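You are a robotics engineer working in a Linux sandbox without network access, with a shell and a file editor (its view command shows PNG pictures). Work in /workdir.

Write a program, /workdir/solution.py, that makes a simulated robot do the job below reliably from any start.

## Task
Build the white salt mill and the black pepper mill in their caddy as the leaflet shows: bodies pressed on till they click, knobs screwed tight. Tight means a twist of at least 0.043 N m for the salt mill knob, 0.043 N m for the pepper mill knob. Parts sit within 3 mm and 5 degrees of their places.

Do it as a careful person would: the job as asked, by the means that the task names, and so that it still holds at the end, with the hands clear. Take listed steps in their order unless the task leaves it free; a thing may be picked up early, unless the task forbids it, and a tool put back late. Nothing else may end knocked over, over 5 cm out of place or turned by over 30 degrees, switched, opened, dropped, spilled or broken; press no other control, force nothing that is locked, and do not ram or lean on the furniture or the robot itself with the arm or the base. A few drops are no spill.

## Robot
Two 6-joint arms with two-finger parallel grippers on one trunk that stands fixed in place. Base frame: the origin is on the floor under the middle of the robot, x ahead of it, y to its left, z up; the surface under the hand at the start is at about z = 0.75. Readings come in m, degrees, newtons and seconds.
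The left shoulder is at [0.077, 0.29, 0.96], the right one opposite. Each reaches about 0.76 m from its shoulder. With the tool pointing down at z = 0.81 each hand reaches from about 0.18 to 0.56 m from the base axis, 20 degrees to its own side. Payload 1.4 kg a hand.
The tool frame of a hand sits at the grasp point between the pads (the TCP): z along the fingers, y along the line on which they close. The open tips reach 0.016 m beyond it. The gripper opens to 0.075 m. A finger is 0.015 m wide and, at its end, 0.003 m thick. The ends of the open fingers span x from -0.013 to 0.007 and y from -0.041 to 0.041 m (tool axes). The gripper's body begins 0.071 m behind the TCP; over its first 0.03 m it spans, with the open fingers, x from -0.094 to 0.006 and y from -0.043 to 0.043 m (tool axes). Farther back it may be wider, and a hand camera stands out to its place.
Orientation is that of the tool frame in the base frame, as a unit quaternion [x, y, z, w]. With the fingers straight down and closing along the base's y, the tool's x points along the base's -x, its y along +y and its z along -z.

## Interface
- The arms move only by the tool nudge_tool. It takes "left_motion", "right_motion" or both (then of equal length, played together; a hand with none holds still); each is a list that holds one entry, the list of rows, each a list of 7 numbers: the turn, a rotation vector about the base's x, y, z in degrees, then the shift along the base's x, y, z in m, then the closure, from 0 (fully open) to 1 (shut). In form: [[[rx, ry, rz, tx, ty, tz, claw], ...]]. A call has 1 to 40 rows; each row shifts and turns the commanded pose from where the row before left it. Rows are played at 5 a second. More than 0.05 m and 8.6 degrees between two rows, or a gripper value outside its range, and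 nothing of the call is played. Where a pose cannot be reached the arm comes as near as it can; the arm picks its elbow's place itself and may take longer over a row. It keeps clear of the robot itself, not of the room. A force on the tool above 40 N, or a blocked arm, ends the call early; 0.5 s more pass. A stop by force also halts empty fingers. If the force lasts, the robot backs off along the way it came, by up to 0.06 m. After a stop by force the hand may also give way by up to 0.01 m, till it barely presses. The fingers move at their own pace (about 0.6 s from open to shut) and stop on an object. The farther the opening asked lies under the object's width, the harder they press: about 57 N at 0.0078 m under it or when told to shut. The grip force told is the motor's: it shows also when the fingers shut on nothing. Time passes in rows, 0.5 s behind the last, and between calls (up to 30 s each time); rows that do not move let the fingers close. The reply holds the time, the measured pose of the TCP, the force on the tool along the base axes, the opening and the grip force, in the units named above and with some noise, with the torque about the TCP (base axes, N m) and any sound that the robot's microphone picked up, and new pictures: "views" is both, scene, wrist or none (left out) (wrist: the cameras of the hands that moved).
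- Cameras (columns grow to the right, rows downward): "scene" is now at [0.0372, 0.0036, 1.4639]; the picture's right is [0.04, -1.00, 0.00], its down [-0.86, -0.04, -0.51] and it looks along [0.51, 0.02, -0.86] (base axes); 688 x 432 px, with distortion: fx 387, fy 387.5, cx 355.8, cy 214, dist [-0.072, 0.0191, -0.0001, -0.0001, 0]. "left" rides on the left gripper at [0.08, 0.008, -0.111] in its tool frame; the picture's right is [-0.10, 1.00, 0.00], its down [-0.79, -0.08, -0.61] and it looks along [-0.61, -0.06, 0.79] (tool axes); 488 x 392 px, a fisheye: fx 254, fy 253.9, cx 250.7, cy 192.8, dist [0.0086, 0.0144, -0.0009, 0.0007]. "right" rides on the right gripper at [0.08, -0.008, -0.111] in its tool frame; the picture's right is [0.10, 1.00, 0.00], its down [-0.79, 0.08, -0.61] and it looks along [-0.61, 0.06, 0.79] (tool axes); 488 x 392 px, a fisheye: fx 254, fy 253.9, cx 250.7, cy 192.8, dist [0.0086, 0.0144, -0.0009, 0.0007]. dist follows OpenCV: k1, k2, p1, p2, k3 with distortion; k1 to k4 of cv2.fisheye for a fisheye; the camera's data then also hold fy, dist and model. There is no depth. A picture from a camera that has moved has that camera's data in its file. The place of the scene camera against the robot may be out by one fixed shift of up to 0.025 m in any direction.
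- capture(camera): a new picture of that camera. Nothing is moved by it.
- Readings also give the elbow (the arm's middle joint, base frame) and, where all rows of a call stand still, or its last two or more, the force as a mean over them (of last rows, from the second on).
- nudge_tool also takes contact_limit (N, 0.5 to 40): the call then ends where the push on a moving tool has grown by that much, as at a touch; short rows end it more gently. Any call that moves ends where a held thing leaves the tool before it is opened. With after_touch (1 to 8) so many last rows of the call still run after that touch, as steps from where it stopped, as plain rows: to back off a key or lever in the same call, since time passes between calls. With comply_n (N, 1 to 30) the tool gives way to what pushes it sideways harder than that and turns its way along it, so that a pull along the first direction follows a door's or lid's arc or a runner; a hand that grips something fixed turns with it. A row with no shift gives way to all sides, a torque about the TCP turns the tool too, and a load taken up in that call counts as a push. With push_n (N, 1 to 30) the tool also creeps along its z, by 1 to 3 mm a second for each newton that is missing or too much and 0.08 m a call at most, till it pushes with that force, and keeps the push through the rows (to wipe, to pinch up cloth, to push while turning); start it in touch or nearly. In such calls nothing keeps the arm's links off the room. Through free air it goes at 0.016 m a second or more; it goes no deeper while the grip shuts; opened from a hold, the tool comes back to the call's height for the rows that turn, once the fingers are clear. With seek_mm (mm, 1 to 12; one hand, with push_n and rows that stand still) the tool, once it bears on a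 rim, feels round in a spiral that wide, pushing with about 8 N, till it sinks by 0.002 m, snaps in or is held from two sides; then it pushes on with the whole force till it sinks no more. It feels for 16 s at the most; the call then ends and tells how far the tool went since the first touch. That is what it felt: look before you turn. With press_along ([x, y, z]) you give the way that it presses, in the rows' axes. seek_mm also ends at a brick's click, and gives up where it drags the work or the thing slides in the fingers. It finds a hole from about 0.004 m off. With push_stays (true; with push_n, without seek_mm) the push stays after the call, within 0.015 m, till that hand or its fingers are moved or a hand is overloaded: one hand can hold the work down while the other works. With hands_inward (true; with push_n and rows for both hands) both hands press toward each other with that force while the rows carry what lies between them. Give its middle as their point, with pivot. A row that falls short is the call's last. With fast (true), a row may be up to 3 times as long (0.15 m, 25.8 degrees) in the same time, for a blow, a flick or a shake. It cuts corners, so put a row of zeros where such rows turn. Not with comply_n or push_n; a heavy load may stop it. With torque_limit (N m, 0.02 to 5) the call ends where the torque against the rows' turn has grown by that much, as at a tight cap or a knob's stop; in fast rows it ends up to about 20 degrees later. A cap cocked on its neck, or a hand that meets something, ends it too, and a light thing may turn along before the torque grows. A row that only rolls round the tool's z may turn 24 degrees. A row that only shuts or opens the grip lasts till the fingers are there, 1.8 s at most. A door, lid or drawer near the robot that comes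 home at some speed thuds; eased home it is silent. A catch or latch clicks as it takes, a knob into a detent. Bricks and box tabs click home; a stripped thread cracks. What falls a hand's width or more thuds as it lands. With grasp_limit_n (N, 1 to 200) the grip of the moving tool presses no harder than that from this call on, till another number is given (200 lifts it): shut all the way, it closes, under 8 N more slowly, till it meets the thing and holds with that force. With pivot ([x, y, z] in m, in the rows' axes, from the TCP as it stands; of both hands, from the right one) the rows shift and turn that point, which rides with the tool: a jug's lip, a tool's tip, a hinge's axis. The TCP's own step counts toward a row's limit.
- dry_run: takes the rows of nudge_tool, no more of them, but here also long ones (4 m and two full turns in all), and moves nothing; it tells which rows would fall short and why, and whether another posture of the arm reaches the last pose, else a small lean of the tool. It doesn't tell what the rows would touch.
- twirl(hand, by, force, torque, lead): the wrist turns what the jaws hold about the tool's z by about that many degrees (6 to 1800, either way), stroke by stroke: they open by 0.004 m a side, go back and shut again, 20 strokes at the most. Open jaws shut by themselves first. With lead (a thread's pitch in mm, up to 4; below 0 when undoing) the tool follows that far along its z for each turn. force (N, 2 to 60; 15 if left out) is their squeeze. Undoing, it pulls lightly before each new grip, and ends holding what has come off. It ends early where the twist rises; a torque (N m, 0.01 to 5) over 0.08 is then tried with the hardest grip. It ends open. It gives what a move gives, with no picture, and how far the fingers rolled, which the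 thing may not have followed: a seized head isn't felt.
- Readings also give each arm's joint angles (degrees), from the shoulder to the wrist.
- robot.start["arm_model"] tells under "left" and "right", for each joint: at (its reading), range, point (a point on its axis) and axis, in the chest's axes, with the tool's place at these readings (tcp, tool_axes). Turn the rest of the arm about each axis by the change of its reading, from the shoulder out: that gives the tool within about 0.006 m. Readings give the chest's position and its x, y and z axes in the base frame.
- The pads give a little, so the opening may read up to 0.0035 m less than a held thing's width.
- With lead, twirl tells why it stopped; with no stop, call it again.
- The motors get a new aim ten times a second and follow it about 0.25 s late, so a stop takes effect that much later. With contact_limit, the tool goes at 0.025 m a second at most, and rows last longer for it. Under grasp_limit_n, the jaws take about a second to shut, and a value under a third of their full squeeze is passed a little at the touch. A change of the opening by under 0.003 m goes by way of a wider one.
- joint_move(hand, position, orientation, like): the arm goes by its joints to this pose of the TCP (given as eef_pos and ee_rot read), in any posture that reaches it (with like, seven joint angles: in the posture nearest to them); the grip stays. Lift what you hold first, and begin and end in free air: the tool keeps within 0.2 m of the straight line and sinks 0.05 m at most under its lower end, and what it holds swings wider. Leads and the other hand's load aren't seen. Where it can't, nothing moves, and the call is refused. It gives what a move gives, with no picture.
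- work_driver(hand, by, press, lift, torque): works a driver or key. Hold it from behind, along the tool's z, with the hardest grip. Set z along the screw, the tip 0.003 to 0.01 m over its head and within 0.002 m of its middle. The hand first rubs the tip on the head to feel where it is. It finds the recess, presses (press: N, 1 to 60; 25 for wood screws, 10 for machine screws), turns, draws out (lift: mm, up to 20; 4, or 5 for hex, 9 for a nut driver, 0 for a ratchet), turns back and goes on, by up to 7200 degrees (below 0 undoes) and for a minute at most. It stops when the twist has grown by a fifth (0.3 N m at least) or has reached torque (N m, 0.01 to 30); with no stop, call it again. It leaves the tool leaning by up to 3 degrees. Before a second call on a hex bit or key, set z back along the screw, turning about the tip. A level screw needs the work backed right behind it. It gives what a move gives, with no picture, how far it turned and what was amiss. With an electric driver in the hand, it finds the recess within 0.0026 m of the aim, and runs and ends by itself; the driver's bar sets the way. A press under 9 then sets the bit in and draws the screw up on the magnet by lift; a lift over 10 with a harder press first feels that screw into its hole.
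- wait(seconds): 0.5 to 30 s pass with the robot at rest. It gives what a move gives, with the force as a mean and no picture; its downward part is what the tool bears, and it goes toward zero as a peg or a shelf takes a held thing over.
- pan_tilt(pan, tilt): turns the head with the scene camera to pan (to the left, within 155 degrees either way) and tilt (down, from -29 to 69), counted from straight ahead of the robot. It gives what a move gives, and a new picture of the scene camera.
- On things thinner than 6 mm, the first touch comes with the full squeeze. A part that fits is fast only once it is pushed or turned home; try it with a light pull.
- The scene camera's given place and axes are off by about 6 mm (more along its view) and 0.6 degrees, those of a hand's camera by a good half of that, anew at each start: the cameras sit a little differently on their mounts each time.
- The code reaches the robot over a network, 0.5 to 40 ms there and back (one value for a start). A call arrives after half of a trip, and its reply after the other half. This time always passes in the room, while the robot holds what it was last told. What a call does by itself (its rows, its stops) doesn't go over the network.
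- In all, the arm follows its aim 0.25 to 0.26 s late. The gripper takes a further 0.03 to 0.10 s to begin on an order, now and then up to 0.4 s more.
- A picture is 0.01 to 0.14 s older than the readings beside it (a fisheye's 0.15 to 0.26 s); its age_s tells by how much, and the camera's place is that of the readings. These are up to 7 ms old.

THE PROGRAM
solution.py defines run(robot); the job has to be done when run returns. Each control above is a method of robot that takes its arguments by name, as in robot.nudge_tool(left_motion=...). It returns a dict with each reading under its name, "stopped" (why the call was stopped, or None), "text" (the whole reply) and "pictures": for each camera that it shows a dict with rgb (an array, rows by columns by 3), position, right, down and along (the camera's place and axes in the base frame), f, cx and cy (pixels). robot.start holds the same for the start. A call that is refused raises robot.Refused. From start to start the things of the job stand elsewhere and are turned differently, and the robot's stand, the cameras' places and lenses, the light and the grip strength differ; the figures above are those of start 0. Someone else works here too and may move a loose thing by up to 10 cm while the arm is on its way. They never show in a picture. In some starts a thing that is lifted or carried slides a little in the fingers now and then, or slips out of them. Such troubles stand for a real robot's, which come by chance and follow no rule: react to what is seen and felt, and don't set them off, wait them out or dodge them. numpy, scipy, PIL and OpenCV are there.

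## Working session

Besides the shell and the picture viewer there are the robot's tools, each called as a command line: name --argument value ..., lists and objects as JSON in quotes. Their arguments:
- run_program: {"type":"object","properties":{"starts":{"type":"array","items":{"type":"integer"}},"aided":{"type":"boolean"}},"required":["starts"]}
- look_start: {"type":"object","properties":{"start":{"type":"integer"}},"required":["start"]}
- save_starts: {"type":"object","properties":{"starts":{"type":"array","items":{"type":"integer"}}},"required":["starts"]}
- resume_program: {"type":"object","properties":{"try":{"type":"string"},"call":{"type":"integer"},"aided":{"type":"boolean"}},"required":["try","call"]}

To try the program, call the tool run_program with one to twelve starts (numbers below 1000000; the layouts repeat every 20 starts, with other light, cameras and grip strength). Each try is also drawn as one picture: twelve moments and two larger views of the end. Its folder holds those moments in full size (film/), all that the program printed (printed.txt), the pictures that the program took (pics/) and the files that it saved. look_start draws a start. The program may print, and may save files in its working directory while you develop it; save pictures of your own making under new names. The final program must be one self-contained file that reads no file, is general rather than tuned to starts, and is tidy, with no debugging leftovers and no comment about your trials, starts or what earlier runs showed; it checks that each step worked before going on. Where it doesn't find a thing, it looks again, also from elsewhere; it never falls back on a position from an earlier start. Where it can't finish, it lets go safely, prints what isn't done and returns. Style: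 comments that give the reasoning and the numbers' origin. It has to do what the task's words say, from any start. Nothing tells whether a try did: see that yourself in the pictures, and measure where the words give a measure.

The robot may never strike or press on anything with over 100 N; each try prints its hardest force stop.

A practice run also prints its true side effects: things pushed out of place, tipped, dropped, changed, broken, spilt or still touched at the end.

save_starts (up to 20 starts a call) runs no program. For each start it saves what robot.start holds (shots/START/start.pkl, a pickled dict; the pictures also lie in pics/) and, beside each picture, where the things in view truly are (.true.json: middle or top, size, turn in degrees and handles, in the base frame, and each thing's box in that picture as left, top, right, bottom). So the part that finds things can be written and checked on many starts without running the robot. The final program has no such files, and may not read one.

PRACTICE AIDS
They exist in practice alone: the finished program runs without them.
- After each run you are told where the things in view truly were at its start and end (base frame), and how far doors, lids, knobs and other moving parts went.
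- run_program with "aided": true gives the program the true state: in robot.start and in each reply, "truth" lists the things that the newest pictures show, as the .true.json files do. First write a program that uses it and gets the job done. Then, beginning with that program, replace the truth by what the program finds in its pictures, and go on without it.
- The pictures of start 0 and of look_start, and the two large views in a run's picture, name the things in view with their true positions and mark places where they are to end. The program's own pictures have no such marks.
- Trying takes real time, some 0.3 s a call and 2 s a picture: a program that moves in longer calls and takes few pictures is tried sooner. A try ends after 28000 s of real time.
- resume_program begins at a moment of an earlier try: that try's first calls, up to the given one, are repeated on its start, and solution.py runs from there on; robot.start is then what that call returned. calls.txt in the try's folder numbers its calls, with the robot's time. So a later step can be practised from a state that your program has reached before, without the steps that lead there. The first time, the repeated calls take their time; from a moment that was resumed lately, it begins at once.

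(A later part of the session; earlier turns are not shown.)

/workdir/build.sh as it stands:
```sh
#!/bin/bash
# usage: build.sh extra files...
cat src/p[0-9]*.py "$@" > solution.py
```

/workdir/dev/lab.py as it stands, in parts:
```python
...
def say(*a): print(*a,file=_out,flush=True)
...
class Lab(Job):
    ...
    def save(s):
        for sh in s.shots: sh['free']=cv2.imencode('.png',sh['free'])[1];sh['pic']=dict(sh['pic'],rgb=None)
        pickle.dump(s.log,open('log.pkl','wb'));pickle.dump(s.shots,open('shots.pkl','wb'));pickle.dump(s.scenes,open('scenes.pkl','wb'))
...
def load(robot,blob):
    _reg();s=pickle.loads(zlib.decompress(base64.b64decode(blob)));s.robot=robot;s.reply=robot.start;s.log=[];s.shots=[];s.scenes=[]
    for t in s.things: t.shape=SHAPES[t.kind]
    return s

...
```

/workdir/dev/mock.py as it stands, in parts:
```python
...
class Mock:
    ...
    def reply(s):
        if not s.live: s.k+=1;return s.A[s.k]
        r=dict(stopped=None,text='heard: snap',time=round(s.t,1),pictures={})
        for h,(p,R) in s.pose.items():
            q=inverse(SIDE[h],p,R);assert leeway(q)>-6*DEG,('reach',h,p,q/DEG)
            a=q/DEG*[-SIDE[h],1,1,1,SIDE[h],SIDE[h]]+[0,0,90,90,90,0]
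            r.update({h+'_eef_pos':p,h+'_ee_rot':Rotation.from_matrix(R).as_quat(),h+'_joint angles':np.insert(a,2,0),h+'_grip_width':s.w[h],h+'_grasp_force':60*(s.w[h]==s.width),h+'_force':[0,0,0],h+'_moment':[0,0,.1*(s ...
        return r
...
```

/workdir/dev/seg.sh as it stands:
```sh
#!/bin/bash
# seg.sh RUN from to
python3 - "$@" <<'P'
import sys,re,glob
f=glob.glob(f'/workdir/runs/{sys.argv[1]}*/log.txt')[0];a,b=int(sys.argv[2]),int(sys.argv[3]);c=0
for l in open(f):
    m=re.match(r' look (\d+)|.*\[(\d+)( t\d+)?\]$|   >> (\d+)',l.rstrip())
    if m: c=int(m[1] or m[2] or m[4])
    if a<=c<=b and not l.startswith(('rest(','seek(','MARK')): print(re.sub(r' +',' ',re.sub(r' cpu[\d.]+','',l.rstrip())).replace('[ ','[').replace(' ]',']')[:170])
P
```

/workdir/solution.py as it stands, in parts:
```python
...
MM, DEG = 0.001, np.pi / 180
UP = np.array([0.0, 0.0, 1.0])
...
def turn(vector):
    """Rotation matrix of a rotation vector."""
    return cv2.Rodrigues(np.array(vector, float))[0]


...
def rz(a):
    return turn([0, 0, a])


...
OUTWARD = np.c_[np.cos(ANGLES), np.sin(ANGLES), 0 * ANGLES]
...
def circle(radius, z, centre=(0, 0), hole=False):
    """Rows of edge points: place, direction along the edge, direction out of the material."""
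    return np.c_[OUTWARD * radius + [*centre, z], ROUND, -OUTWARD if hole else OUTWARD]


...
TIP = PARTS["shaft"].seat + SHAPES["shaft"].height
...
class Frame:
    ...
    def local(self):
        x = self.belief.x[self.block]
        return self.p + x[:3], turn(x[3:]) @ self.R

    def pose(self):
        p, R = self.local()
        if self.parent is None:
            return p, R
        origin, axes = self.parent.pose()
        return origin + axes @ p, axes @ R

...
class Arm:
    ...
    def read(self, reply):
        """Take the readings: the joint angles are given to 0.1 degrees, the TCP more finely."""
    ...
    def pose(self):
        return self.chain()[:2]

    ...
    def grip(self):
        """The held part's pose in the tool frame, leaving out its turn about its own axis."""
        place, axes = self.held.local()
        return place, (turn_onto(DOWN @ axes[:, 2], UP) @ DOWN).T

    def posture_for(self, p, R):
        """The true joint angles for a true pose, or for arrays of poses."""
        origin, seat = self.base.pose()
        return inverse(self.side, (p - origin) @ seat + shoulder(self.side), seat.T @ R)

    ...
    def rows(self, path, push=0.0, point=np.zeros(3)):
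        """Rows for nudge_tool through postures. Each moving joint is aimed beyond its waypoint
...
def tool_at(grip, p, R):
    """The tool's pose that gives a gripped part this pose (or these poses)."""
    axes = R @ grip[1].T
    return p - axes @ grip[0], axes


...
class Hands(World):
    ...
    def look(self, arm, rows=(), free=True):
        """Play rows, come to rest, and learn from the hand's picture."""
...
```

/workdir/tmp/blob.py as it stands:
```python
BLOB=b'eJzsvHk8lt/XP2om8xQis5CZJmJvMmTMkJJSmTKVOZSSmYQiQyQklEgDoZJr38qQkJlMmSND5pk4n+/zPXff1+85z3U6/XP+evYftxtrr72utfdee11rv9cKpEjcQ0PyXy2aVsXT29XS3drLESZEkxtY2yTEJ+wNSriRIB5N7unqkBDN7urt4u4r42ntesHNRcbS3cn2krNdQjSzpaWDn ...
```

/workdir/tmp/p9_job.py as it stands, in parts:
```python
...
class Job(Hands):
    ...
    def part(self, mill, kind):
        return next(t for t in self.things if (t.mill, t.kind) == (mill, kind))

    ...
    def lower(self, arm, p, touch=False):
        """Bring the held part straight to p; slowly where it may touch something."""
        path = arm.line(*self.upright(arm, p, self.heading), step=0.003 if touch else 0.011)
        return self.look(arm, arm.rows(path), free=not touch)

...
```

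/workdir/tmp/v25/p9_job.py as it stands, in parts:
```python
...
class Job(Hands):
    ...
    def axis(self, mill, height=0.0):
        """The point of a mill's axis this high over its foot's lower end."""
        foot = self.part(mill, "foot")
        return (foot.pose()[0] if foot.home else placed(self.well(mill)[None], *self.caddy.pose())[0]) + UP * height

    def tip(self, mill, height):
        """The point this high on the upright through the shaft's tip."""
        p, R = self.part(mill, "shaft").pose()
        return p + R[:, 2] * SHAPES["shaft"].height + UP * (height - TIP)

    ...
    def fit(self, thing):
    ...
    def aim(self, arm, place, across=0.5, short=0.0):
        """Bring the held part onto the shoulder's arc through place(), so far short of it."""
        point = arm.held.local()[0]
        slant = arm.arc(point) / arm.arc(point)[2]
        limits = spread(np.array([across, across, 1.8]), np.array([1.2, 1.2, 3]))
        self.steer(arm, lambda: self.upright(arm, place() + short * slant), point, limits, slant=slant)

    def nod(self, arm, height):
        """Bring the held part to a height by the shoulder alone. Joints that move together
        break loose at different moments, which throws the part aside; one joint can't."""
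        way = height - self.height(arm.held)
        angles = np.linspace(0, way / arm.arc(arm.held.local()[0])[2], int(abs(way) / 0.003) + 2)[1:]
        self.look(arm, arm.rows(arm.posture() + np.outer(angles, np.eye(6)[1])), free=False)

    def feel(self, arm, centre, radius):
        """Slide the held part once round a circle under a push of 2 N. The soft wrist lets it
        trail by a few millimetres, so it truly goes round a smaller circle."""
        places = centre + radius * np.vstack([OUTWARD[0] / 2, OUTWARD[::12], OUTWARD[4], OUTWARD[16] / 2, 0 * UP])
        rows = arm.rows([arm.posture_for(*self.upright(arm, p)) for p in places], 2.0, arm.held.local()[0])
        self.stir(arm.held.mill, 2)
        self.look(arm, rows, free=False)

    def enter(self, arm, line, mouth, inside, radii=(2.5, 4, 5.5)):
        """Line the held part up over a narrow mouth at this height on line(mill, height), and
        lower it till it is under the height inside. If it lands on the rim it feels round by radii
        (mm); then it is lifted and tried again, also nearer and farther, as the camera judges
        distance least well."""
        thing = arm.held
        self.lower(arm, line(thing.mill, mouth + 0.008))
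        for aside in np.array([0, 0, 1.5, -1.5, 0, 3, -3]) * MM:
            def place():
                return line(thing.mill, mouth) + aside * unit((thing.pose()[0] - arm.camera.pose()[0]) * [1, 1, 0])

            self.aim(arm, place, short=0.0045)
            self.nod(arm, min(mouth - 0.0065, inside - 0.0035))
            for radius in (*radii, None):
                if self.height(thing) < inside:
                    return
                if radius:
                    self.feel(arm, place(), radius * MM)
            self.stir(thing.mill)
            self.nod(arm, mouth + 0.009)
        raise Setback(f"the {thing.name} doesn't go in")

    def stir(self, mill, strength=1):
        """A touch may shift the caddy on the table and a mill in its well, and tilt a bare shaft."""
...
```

```bash
cd /workdir && python3 - <<'E'
s=open('src/p9_job.py').read()
a=s.index('    def feel(');b=s.index('    def enter(')
s=s[:a]+'''    def feel(self, arm, centre, radius, tilt):
        """Slide the held part once round a circle under a push of 2 N. The soft wrist lets it
        trail by a few millimetres, so it truly goes round a smaller circle. A tilt lowers its
        trailing side, so that a sleeve hooks on to its peg instead of sliding past it."""
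        ways = np.vstack([OUTWARD[0] / 2, OUTWARD[::12], OUTWARD[4], OUTWARD[16] / 2, 0 * UP])
        path = [arm.posture_for(*tool_at(arm.grip(), centre + radius * way, turn(np.cross(way, UP) * tilt) @ rz(self.heading)))
                for way in ways]
        self.stir(arm.held.mill, 2)
        self.look(arm, arm.rows(path, 2.0, arm.held.local()[0]), free=False)

'''+s[b:]
s=s.replace("inside, radii=(2.5, 4, 5.5)):","inside, radii=(2.5, 4, 5.5), tilt=0.0):").replace("self.feel(arm, place(), radius * MM)","self.feel(arm, place(), radius * MM, tilt)")
open('src/p9_job.py','w').write(s)
E
cat > dev/exp17.py <<'E'

class Exp(Lab): pass
def trials(s,arm,mill):
    thing=arm.held;rng=np.random.default_rng(5)
    s.aim(arm, lambda: s.tip(mill, TIP + 0.01), 1.5);s.lower(arm, s.axis(mill, 0.085));s.lower(arm, s.axis(mill, 0.038))
    def true():
        T=s.truth;return (np.subtract(T[thing.name]['centre'],T[mill+' ring']['centre'])-thing.pose()[1][:,2]*.044+UP*.0224)*1000
    for n in range(10):
        a=n*2.4;off=np.array([np.cos(a),np.sin(a),0])*(2 if n%2 else 3)*MM
        for tilt in (0,2.5,4):
            place=lambda:s.axis(mill,.03)+off
            s.aim(arm,place,short=.0045);s.nod(arm,.022);out=[true()]
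            for r in (4,6,8):
                if true()[2]<25.5: break
                s.feel(arm,place(),r*MM,tilt*DEG);out.append(true())
            say('TRIAL',n,tilt,len(out)-1,'in' if out[-1][2]<25.5 else 'OUT',*[o.round() for o in out],'ring t',s.truth[mill+' ring']['tilt'],'caddy',s.truth['caddy']['centre'])
            s.stir(mill)
            if out[-1][2]<25.5: s.lower(arm,s.axis(mill,.024),touch=True)
            s.lower(arm,s.axis(mill,.039),touch=True)
    raise RuntimeError('done')
def run(robot):
    s=load(robot,BLOB)
    for a in s.arms: a.barred=[]
    Exp.fit_body=trials
    try: s.fit(s.part('pepper','body'))
    except Exception as e: say(traceback.format_exc());print(repr(e))
    finally: s.save()
E
cat > dev/blob.sh <<'E'
#!/bin/bash
python3 -c "
import base64,zlib,sys
print('BLOB=%r'%base64.b64encode(zlib.compress(open('$1','rb').read(),9)))" > tmp/blob.py
E
chmod +x dev/blob.sh; dev/blob.sh runs/025_start144/state_176.pkl; ./build.sh dev/lab.py tmp/blob.py dev/exp17.py; ls -la solution.py
```

```text
-rw-r--r-- 1 agent agent 370666 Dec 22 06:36 solution.py
```

resume_program --try "025_start144" --call 176 --aided true

```text
start 144: the program ran to its end; ended at 1203 s after 259 calls; force stops 0; side effects: pepper mill body is still touched; picture: runs/027_start144/film.png
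truly, at the start (base frame, m): mill caddy middle [0.356, -0.012, 0.759], turned 177.0 degrees; salt mill foot middle [0.504, 0.216, 0.759], turned 128.0 degrees; salt grinder shaft middle [0.525, 0.117, 0.819], turned -87.0 degrees; salt grinder ring middle [0.695, 0.359, 0.757], turned -3.0 degrees; mill spring middle [0.425, 0.165, 0.758], turned 1.0 degrees; salt mill head middle [0.615, 0.033, 0.767], turned 9.0 degrees; pepper mill foot middle [0.384, -0.246, 0.759], turned -7.0 degrees; pepper grinder shaft middle [0.528, 0.057, 0.819], turned -87.0 degrees; pepper grinder ring middle [0.587, -0.246, 0.757], turned -12.0 degrees; mill spring middle [0.703, -0.303, 0.758], turned -147.0 degrees; pepper mill head middle [0.531, -0.154, 0.767], turned 16.0 degrees; salt mill body middle [0.516, 0.319, 0.794], turned -105.0 degrees; salt mill knob middle [0.405, 0.124, 0.758], turned -29.0 degrees; pepper mill body middle [0.53, -0.034, 0.794], turned 167.0 degrees; pepper mill knob middle [0.502, -0.241, 0.758], turned 51.0 degrees; juicer jug middle [0.504, -0.523, 0.78], turned -174.0 degrees
truly, at the end (base frame, m): mill caddy middle [0.356, -0.012, 0.759], turned 177.0 degrees; salt mill foot middle [0.4, -0.017, 0.77], turned 34.0 degrees; salt grinder shaft middle [0.399, -0.018, 0.832], turned -44.0 degrees; salt mill head middle [0.615, 0.033, 0.767], turned 9.0 degrees; pepper mill foot middle [0.313, -0.015, 0.77], turned 12.0 degrees; pepper grinder shaft middle [0.273, 0.025, 0.771], turned -64.0 degrees; pepper grinder ring middle [0.355, -0.062, 0.765], turned -147.0 degrees; mill spring middle [0.312, -0.025, 0.785], turned -114.0 degrees; pepper mill head middle [0.531, -0.154, 0.767], turned 16.0 degrees; salt mill body middle [0.4, -0.017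, 0.818], turned -136.0 degrees; salt mill knob middle [0.405, 0.124, 0.758], turned -29.0 degrees; pepper mill body middle [0.312, -0.017, 0.843], turned -180.0 degrees; pepper mill knob middle [0.502, -0.241, 0.758], turned 51.0 degrees; shaft holder middle [0.526, 0.087, 0.756], turned -87.0 degrees
RuntimeError('done')
```

```bash
cd /workdir; grep "TRIAL\|MOVED\|>>" runs/027_start144/log.txt | sed 's/\. / /g; s/\.\]/]/g; s/  */ /g; s/\[ /[/g' | cut -c1-170 | head -70
```

```text
 MOVED pepper shaft 176 177 [312 -14 832] [278 37 773] tilt 0 108
 MOVED pepper ring 176 177 [312 -13 783] [355 -60 766] tilt 0 149
 MOVED pepper spring 176 177 [311 -14 797] [319 -20 782] tilt 0 26
 MOVED pepper shaft 195 196 [279 29 773] [275 26 772] tilt 107 107
TRIAL 0 0 3 OUT [-40 45 43] [-44 44 43] [-43 44 43] [-42 44 43] ring t 149 caddy [0.356, -0.012, 0.759]
TRIAL 0 2.5 3 OUT [-40 44 43] [-45 43 43] [-45 43 43] [-45 43 42] ring t 149 caddy [0.356, -0.012, 0.759]
TRIAL 0 4 3 OUT [-40 44 42] [-47 41 43] [-46 42 43] [-46 42 42] ring t 149 caddy [0.356, -0.012, 0.759]
TRIAL 1 0 3 OUT [-47 43 41] [-47 41 42] [-48 42 42] [-49 42 42] ring t 149 caddy [0.356, -0.012, 0.759]
TRIAL 1 2.5 3 OUT [-46 43 42] [-50 41 42] [-50 41 42] [-50 41 42] ring t 150 caddy [0.356, -0.012, 0.759]
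TRIAL 1 4 3 OUT [-47 43 41] [-51 41 42] [-49 41 42] [-49 41 42] ring t 150 caddy [0.356, -0.012, 0.759]
TRIAL 2 0 3 OUT [-43 42 42] [-46 41 42] [-47 41 42] [-47 41 43] ring t 150 caddy [0.356, -0.012, 0.759]
TRIAL 2 2.5 3 OUT [-45 42 42] [-49 41 43] [-49 40 43] [-48 41 42] ring t 150 caddy [0.356, -0.012, 0.759]
TRIAL 2 4 3 OUT [-47 41 42] [-48 41 42] [-48 40 43] [-48 42 42] ring t 150 caddy [0.356, -0.012, 0.759]
TRIAL 3 0 3 OUT [-45 44 41] [-44 43 42] [-45 44 41] [-44 43 42] ring t 151 caddy [0.356, -0.012, 0.759]
TRIAL 3 2.5 3 OUT [-45 45 41] [-49 42 42] [-48 42 42] [-48 43 42] ring t 151 caddy [0.356, -0.012, 0.759]
TRIAL 3 4 3 OUT [-42 45 42] [-48 42 42] [-48 42 42] [-47 43 42] ring t 151 caddy [0.356, -0.012, 0.759]
TRIAL 4 0 3 OUT [-48 42 42] [-49 41 42] [-49 41 42] [-49 42 42] ring t 151 caddy [0.356, -0.012, 0.759]
TRIAL 4 2.5 3 OUT [-47 43 42] [-50 42 42] [-50 42 43] [-50 42 42] ring t 151 caddy [0.356, -0.012, 0.759]
TRIAL 4 4 3 OUT [-47 43 42] [-51 42 42] [-49 42 42] [-50 41 43] ring t 151 caddy [0.356, -0.012, 0.759]
TRIAL 5 0 3 OUT [-42 44 43] [-45 42 42] [-46 42 42] [-43 43 42] ring t 151 caddy [0.356, -0.012, 0.759]
TRIAL 5 2.5 3 OUT [-44 43 42] [-47 41 42] [-46 42 42] [-47 42 42] ring t 151 caddy [0.356, -0.012, 0.759]
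TRIAL 5 4 3 OUT [-45 42 42] [-47 42 42] [-47 42 42] [-47 42 42] ring t 152 caddy [0.356, -0.012, 0.759]
TRIAL 6 0 3 OUT [-47 45 41] [-49 44 41] [-48 43 42] [-47 45 41] ring t 152 caddy [0.356, -0.012, 0.759]
TRIAL 6 2.5 3 OUT [-47 45 41] [-50 43 42] [-50 43 42] [-50 44 41] ring t 152 caddy [0.356, -0.012, 0.759]
TRIAL 6 4 3 OUT [-45 45 41] [-50 43 42] [-50 42 42] [-49 43 42] ring t 152 caddy [0.356, -0.012, 0.759]
TRIAL 7 0 3 OUT [-46 42 42] [-47 42 42] [-48 42 42] [-47 42 42] ring t 152 caddy [0.356, -0.012, 0.759]
TRIAL 7 2.5 3 OUT [-46 42 42] [-49 43 42] [-49 42 42] [-48 43 42] ring t 152 caddy [0.356, -0.012, 0.759]
TRIAL 7 4 3 OUT [-45 43 42] [-50 43 42] [-49 42 43] [-49 43 42] ring t 152 caddy [0.356, -0.012, 0.759]
TRIAL 8 0 3 OUT [-41 45 42] [-44 44 42] [-43 43 42] [-43 43 42] ring t 152 caddy [0.356, -0.012, 0.759]
TRIAL 8 2.5 3 OUT [-42 46 42] [-46 43 42] [-46 43 42] [-45 43 42] ring t 152 caddy [0.356, -0.012, 0.759]
TRIAL 8 4 3 OUT [-41 46 42] [-46 43 42] [-46 43 42] [-46 43 42] ring t 152 caddy [0.356, -0.012, 0.759]
TRIAL 9 0 3 OUT [-47 45 41] [-48 44 41] [-48 43 41] [-47 43 42] ring t 153 caddy [0.356, -0.012, 0.759]
TRIAL 9 2.5 3 OUT [-48 43 42] [-50 43 42] [-50 43 42] [-50 42 42] ring t 153 caddy [0.356, -0.012, 0.759]
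TRIAL 9 4 3 OUT [-46 45 41] [-51 43 42] [-50 43 42] [-50 42 42] ring t 153 caddy [0.356, -0.012, 0.759]
```

```bash
cd /workdir && head -14 runs/027_start144/log.txt | cut -c1-200; dev/seg.sh 025_start144 173 180; python3 - <<'E'
import pickle,numpy as np
A=pickle.load(open('runs/025_start144/log.pkl','rb'));B=pickle.load(open('runs/027_start144/log.pkl','rb'))
for r in (A[176],A[177],B[0],B[1]):
    print(r['time'],r['left_eef_pos'],r['right_eef_pos'],[k for k in r['args']],[len(v[0]) for k,v in r['args'].items() if 'motion' in k],r['text'][-100:].replace('\n','|'))
E
head -3 runs/027_start144/calls.txt; sed -n '174,180p' runs/027_start144/calls.txt
```

```text
fit(pepper body) [176 t494]
seek(caddy pepper body) [176 t494]
fetch(pepper body) [176 t494]
take(right pepper body) [176 t494]
surround right pepper body lean 25 yaw 30 [176]
rest(left) [176 t494]
   MOVED pepper shaft 176 177 [312. -14. 832.] [278.  37. 773.] tilt 0 108
   MOVED pepper ring 176 177 [312. -13. 783.] [355. -60. 766.] tilt 0 149
   MOVED pepper spring 176 177 [311. -14. 797.] [319. -20. 782.] tilt 0 26
rest(left) [177 t499]
 look 178 r [ 0.5 -0.5  0.4] [ 0.1 -0.1 -0.1] lag0.8 w68.0 cpu0.6 pbo:81 | pepper body err [ 8.8 -1.5  0. ] tilt 0/0.0
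 look 179 r [ 0.4 -0.   0.1] [ 0.1 -0.   0. ] lag0.3 w68.0 cpu0.5 pbo:80 | pepper body err [ 8.8 -1.5  0. ] tilt 0/0.0
  steer 3 [ 0.9 -0.   0.8] [ 0.3 -0.  -0.7]
 look 184 r [-0.7  0.3 -0.2] [-0.1  0.1  0.1] lag1.1 w45.1 cpu0.4 pbo:89 | pepper body err [ 8.5 -1.6 -0.1] tilt 1/1.0 inhand [19.9  5.5 32.5]
 look 173 l [-0.3 0. -0.3] [-0. 0.1 -0.] lag0.4 w45.3 sbo:78 | salt body err [8.1 -1.1 0.] tilt 1/0.6 inhand [20.5 -3.4 33.6] rel [-2. 0. 23.5]
 >> 174 None ['heard: snap']
 look 174 l [-0.4 -0.6 -0.2] [-0. -0. -0.1] lag0.3 w45.3 sbo:73 | salt body err [8.4 -1.7 -0.] tilt 0/0.1 inhand [20.9 -3. 33.2] rel [0. 0. 12.5]
leave(left) [174 t489]
let_go(left) [174 t489]
 look 176 l [0.4 0.1 -0.2] [0. -0.1 -0.] lag0.5 w57.0 sbo:78 | salt body err [8.3 -1.4 0.3] tilt 0/0.0 rel [0. 0. 12.5]
 done fit cpu 10
fit(pepper body) [176 t494]
fetch(pepper body) [176 t494]
take(right pepper body) [176 t494]
surround right pepper body lean 25 yaw 30 [176]
 look 178 r [0.5 -0.9 0.5] [-0. -0.1 -0.1] lag0.9 w67.7 pbo:76 | pepper body err [8.8 -1.7 0.] tilt 0/0.0
 look 179 r [-0. 0.8 -0.] [0.2 0. 0.1] lag-0.0 w67.7 pbo:81 | pepper body err [8.8 -1.6 0.] tilt 0/0.0
 steer 2 [1. 0.2 -0.2] [0.2 0.1 -0.4]
494.3 [0.4059, -0.0037, 0.9182] [0.1916, -0.3266, 1.0039] ['left_motion', 'views'] [10]  0.9599]|chest axes: [[1.0, 0.0, 0.0], [0.0, 1.0, 0.0], [0.0, 0.0, 1.0]]|head pan, tilt: [0.0, 52.0]
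499.1 [0.192, 0.3278, 0.9995] [0.1915, -0.3265, 1.0041] ['left_motion', 'views'] [12]  0.9599]|chest axes: [[1.0, 0.0, 0.0], [0.0, 1.0, 0.0], [0.0, 0.0, 1.0]]|head pan, tilt: [0.0, 52.0]
498.9 [0.1916, 0.3278, 0.9995] [0.192, -0.3266, 1.0044] ['left_motion', 'views'] [12]  0.9599]|chest axes: [[1.0, 0.0, 0.0], [0.0, 1.0, 0.0], [0.0, 0.0, 1.0]]|head pan, tilt: [0.0, 52.0]
503.1 [0.1915, 0.3279, 0.9994] [0.5278, -0.0362, 0.8756] ['right_motion', 'views'] [16]  0.9599]|chest axes: [[1.0, 0.0, 0.0], [0.0, 1.0, 0.0], [0.0, 0.0, 1.0]]|head pan, tilt: [0.0, 52.0]
1 1.9 s nudge_tool
2 3.8 s nudge_tool
3 4.9 s pan_tilt
174 489.0 s nudge_tool
175 491.5 s nudge_tool
176 494.1 s nudge_tool
177 498.9 s nudge_tool
178 503.1 s nudge_tool
179 505.9 s nudge_tool
180 507.4 s nudge_tool
```

View /workdir/runs/027_start144/film.png

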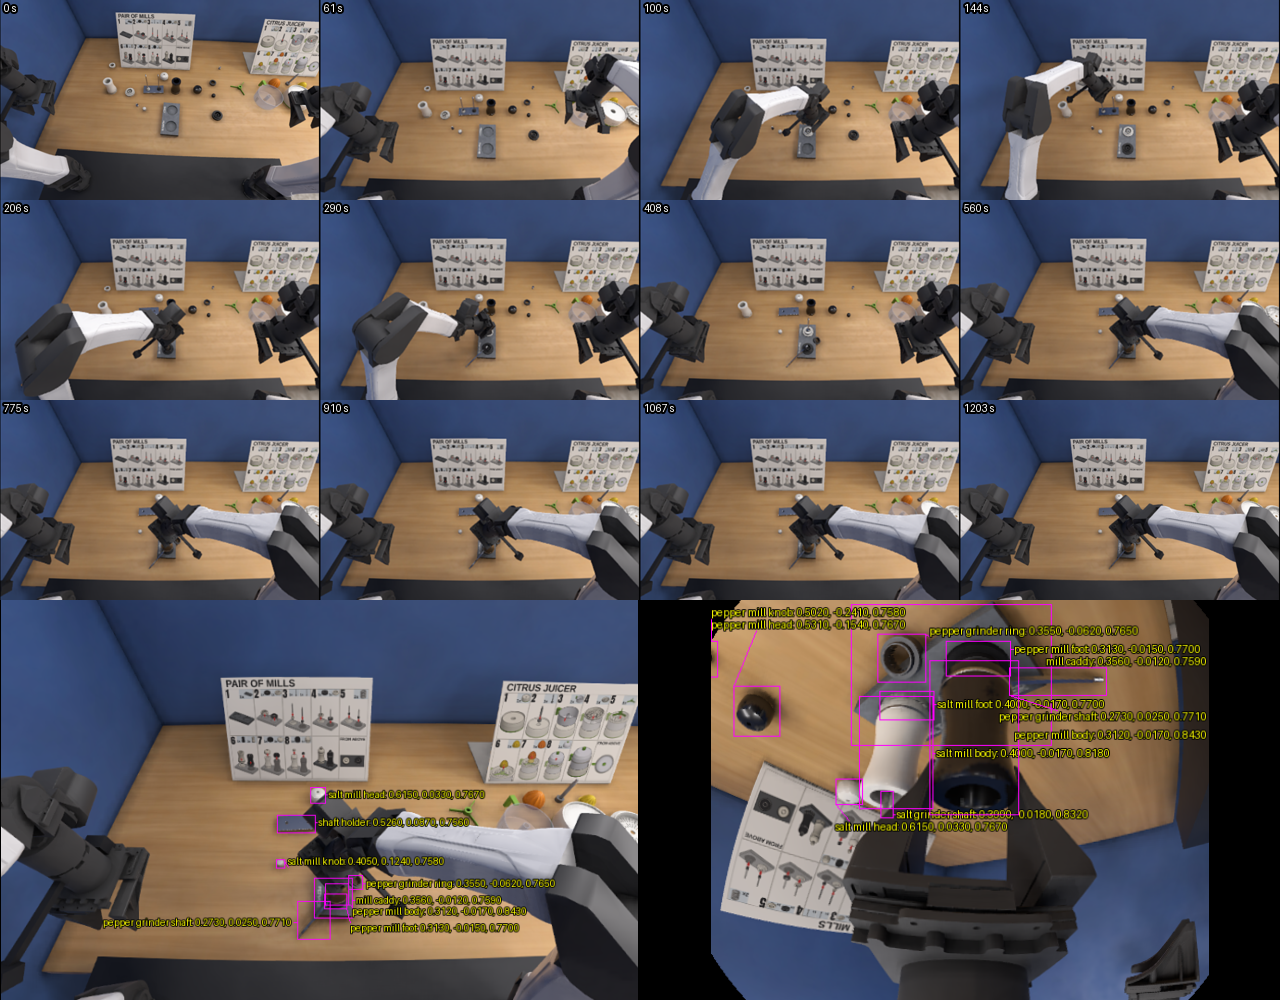

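```bash
cd /workdir && cat > dev/exp17.py <<'E'

class Exp(Lab):
  def left_to_do(s): return [x for x in super().left_to_do() if x[0] in('look over the table','fit the pepper foot','fit the pepper shaft','fit the pepper ring','fit the pepper body')]
  def fit_body(s,arm,mill):
    thing=arm.held;rng=np.random.default_rng(int(s.reply['time']*10))
    s.aim(arm, lambda: s.tip(mill, TIP + 0.01), 1.5);s.lower(arm, s.axis(mill, 0.085));s.lower(arm, s.axis(mill, 0.038))
    def true():
        T=s.truth;return (np.subtract(T[thing.name]['centre'],T[mill+' ring']['centre'])-thing.pose()[1][:,2]*.044+UP*.0224)*1000
    a0=rng.random()*7
    for n in range(4):
        a=a0+n*1.6;off=np.array([np.cos(a),np.sin(a),0])*(2 if n%2 else 3)*MM
        for tilt in rng.permutation([0,2.5,4]):
            place=lambda:s.axis(mill,.03)+off
            s.aim(arm,place,short=.0045);s.nod(arm,.022);out=[true()]
            for r in (4,6,8):
                if true()[2]<25.5: break
                s.feel(arm,place(),r*MM,tilt*DEG);out.append(true())
            say('TRIAL',n,tilt,len(out)-1,'in' if out[-1][2]<25.5 else 'OUT',*[o.round() for o in out],'ring t',s.truth[mill+' ring']['tilt'],'caddy',s.truth['caddy']['centre'])
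            s.stir(mill)
            if out[-1][2]<25.5: s.lower(arm,s.axis(mill,.024),touch=True)
            s.lower(arm,s.axis(mill,.039),touch=True)
    raise RuntimeError('trials done')
E
./build.sh dev/lab.py dev/exp17.py
```

```text
(no output)
```

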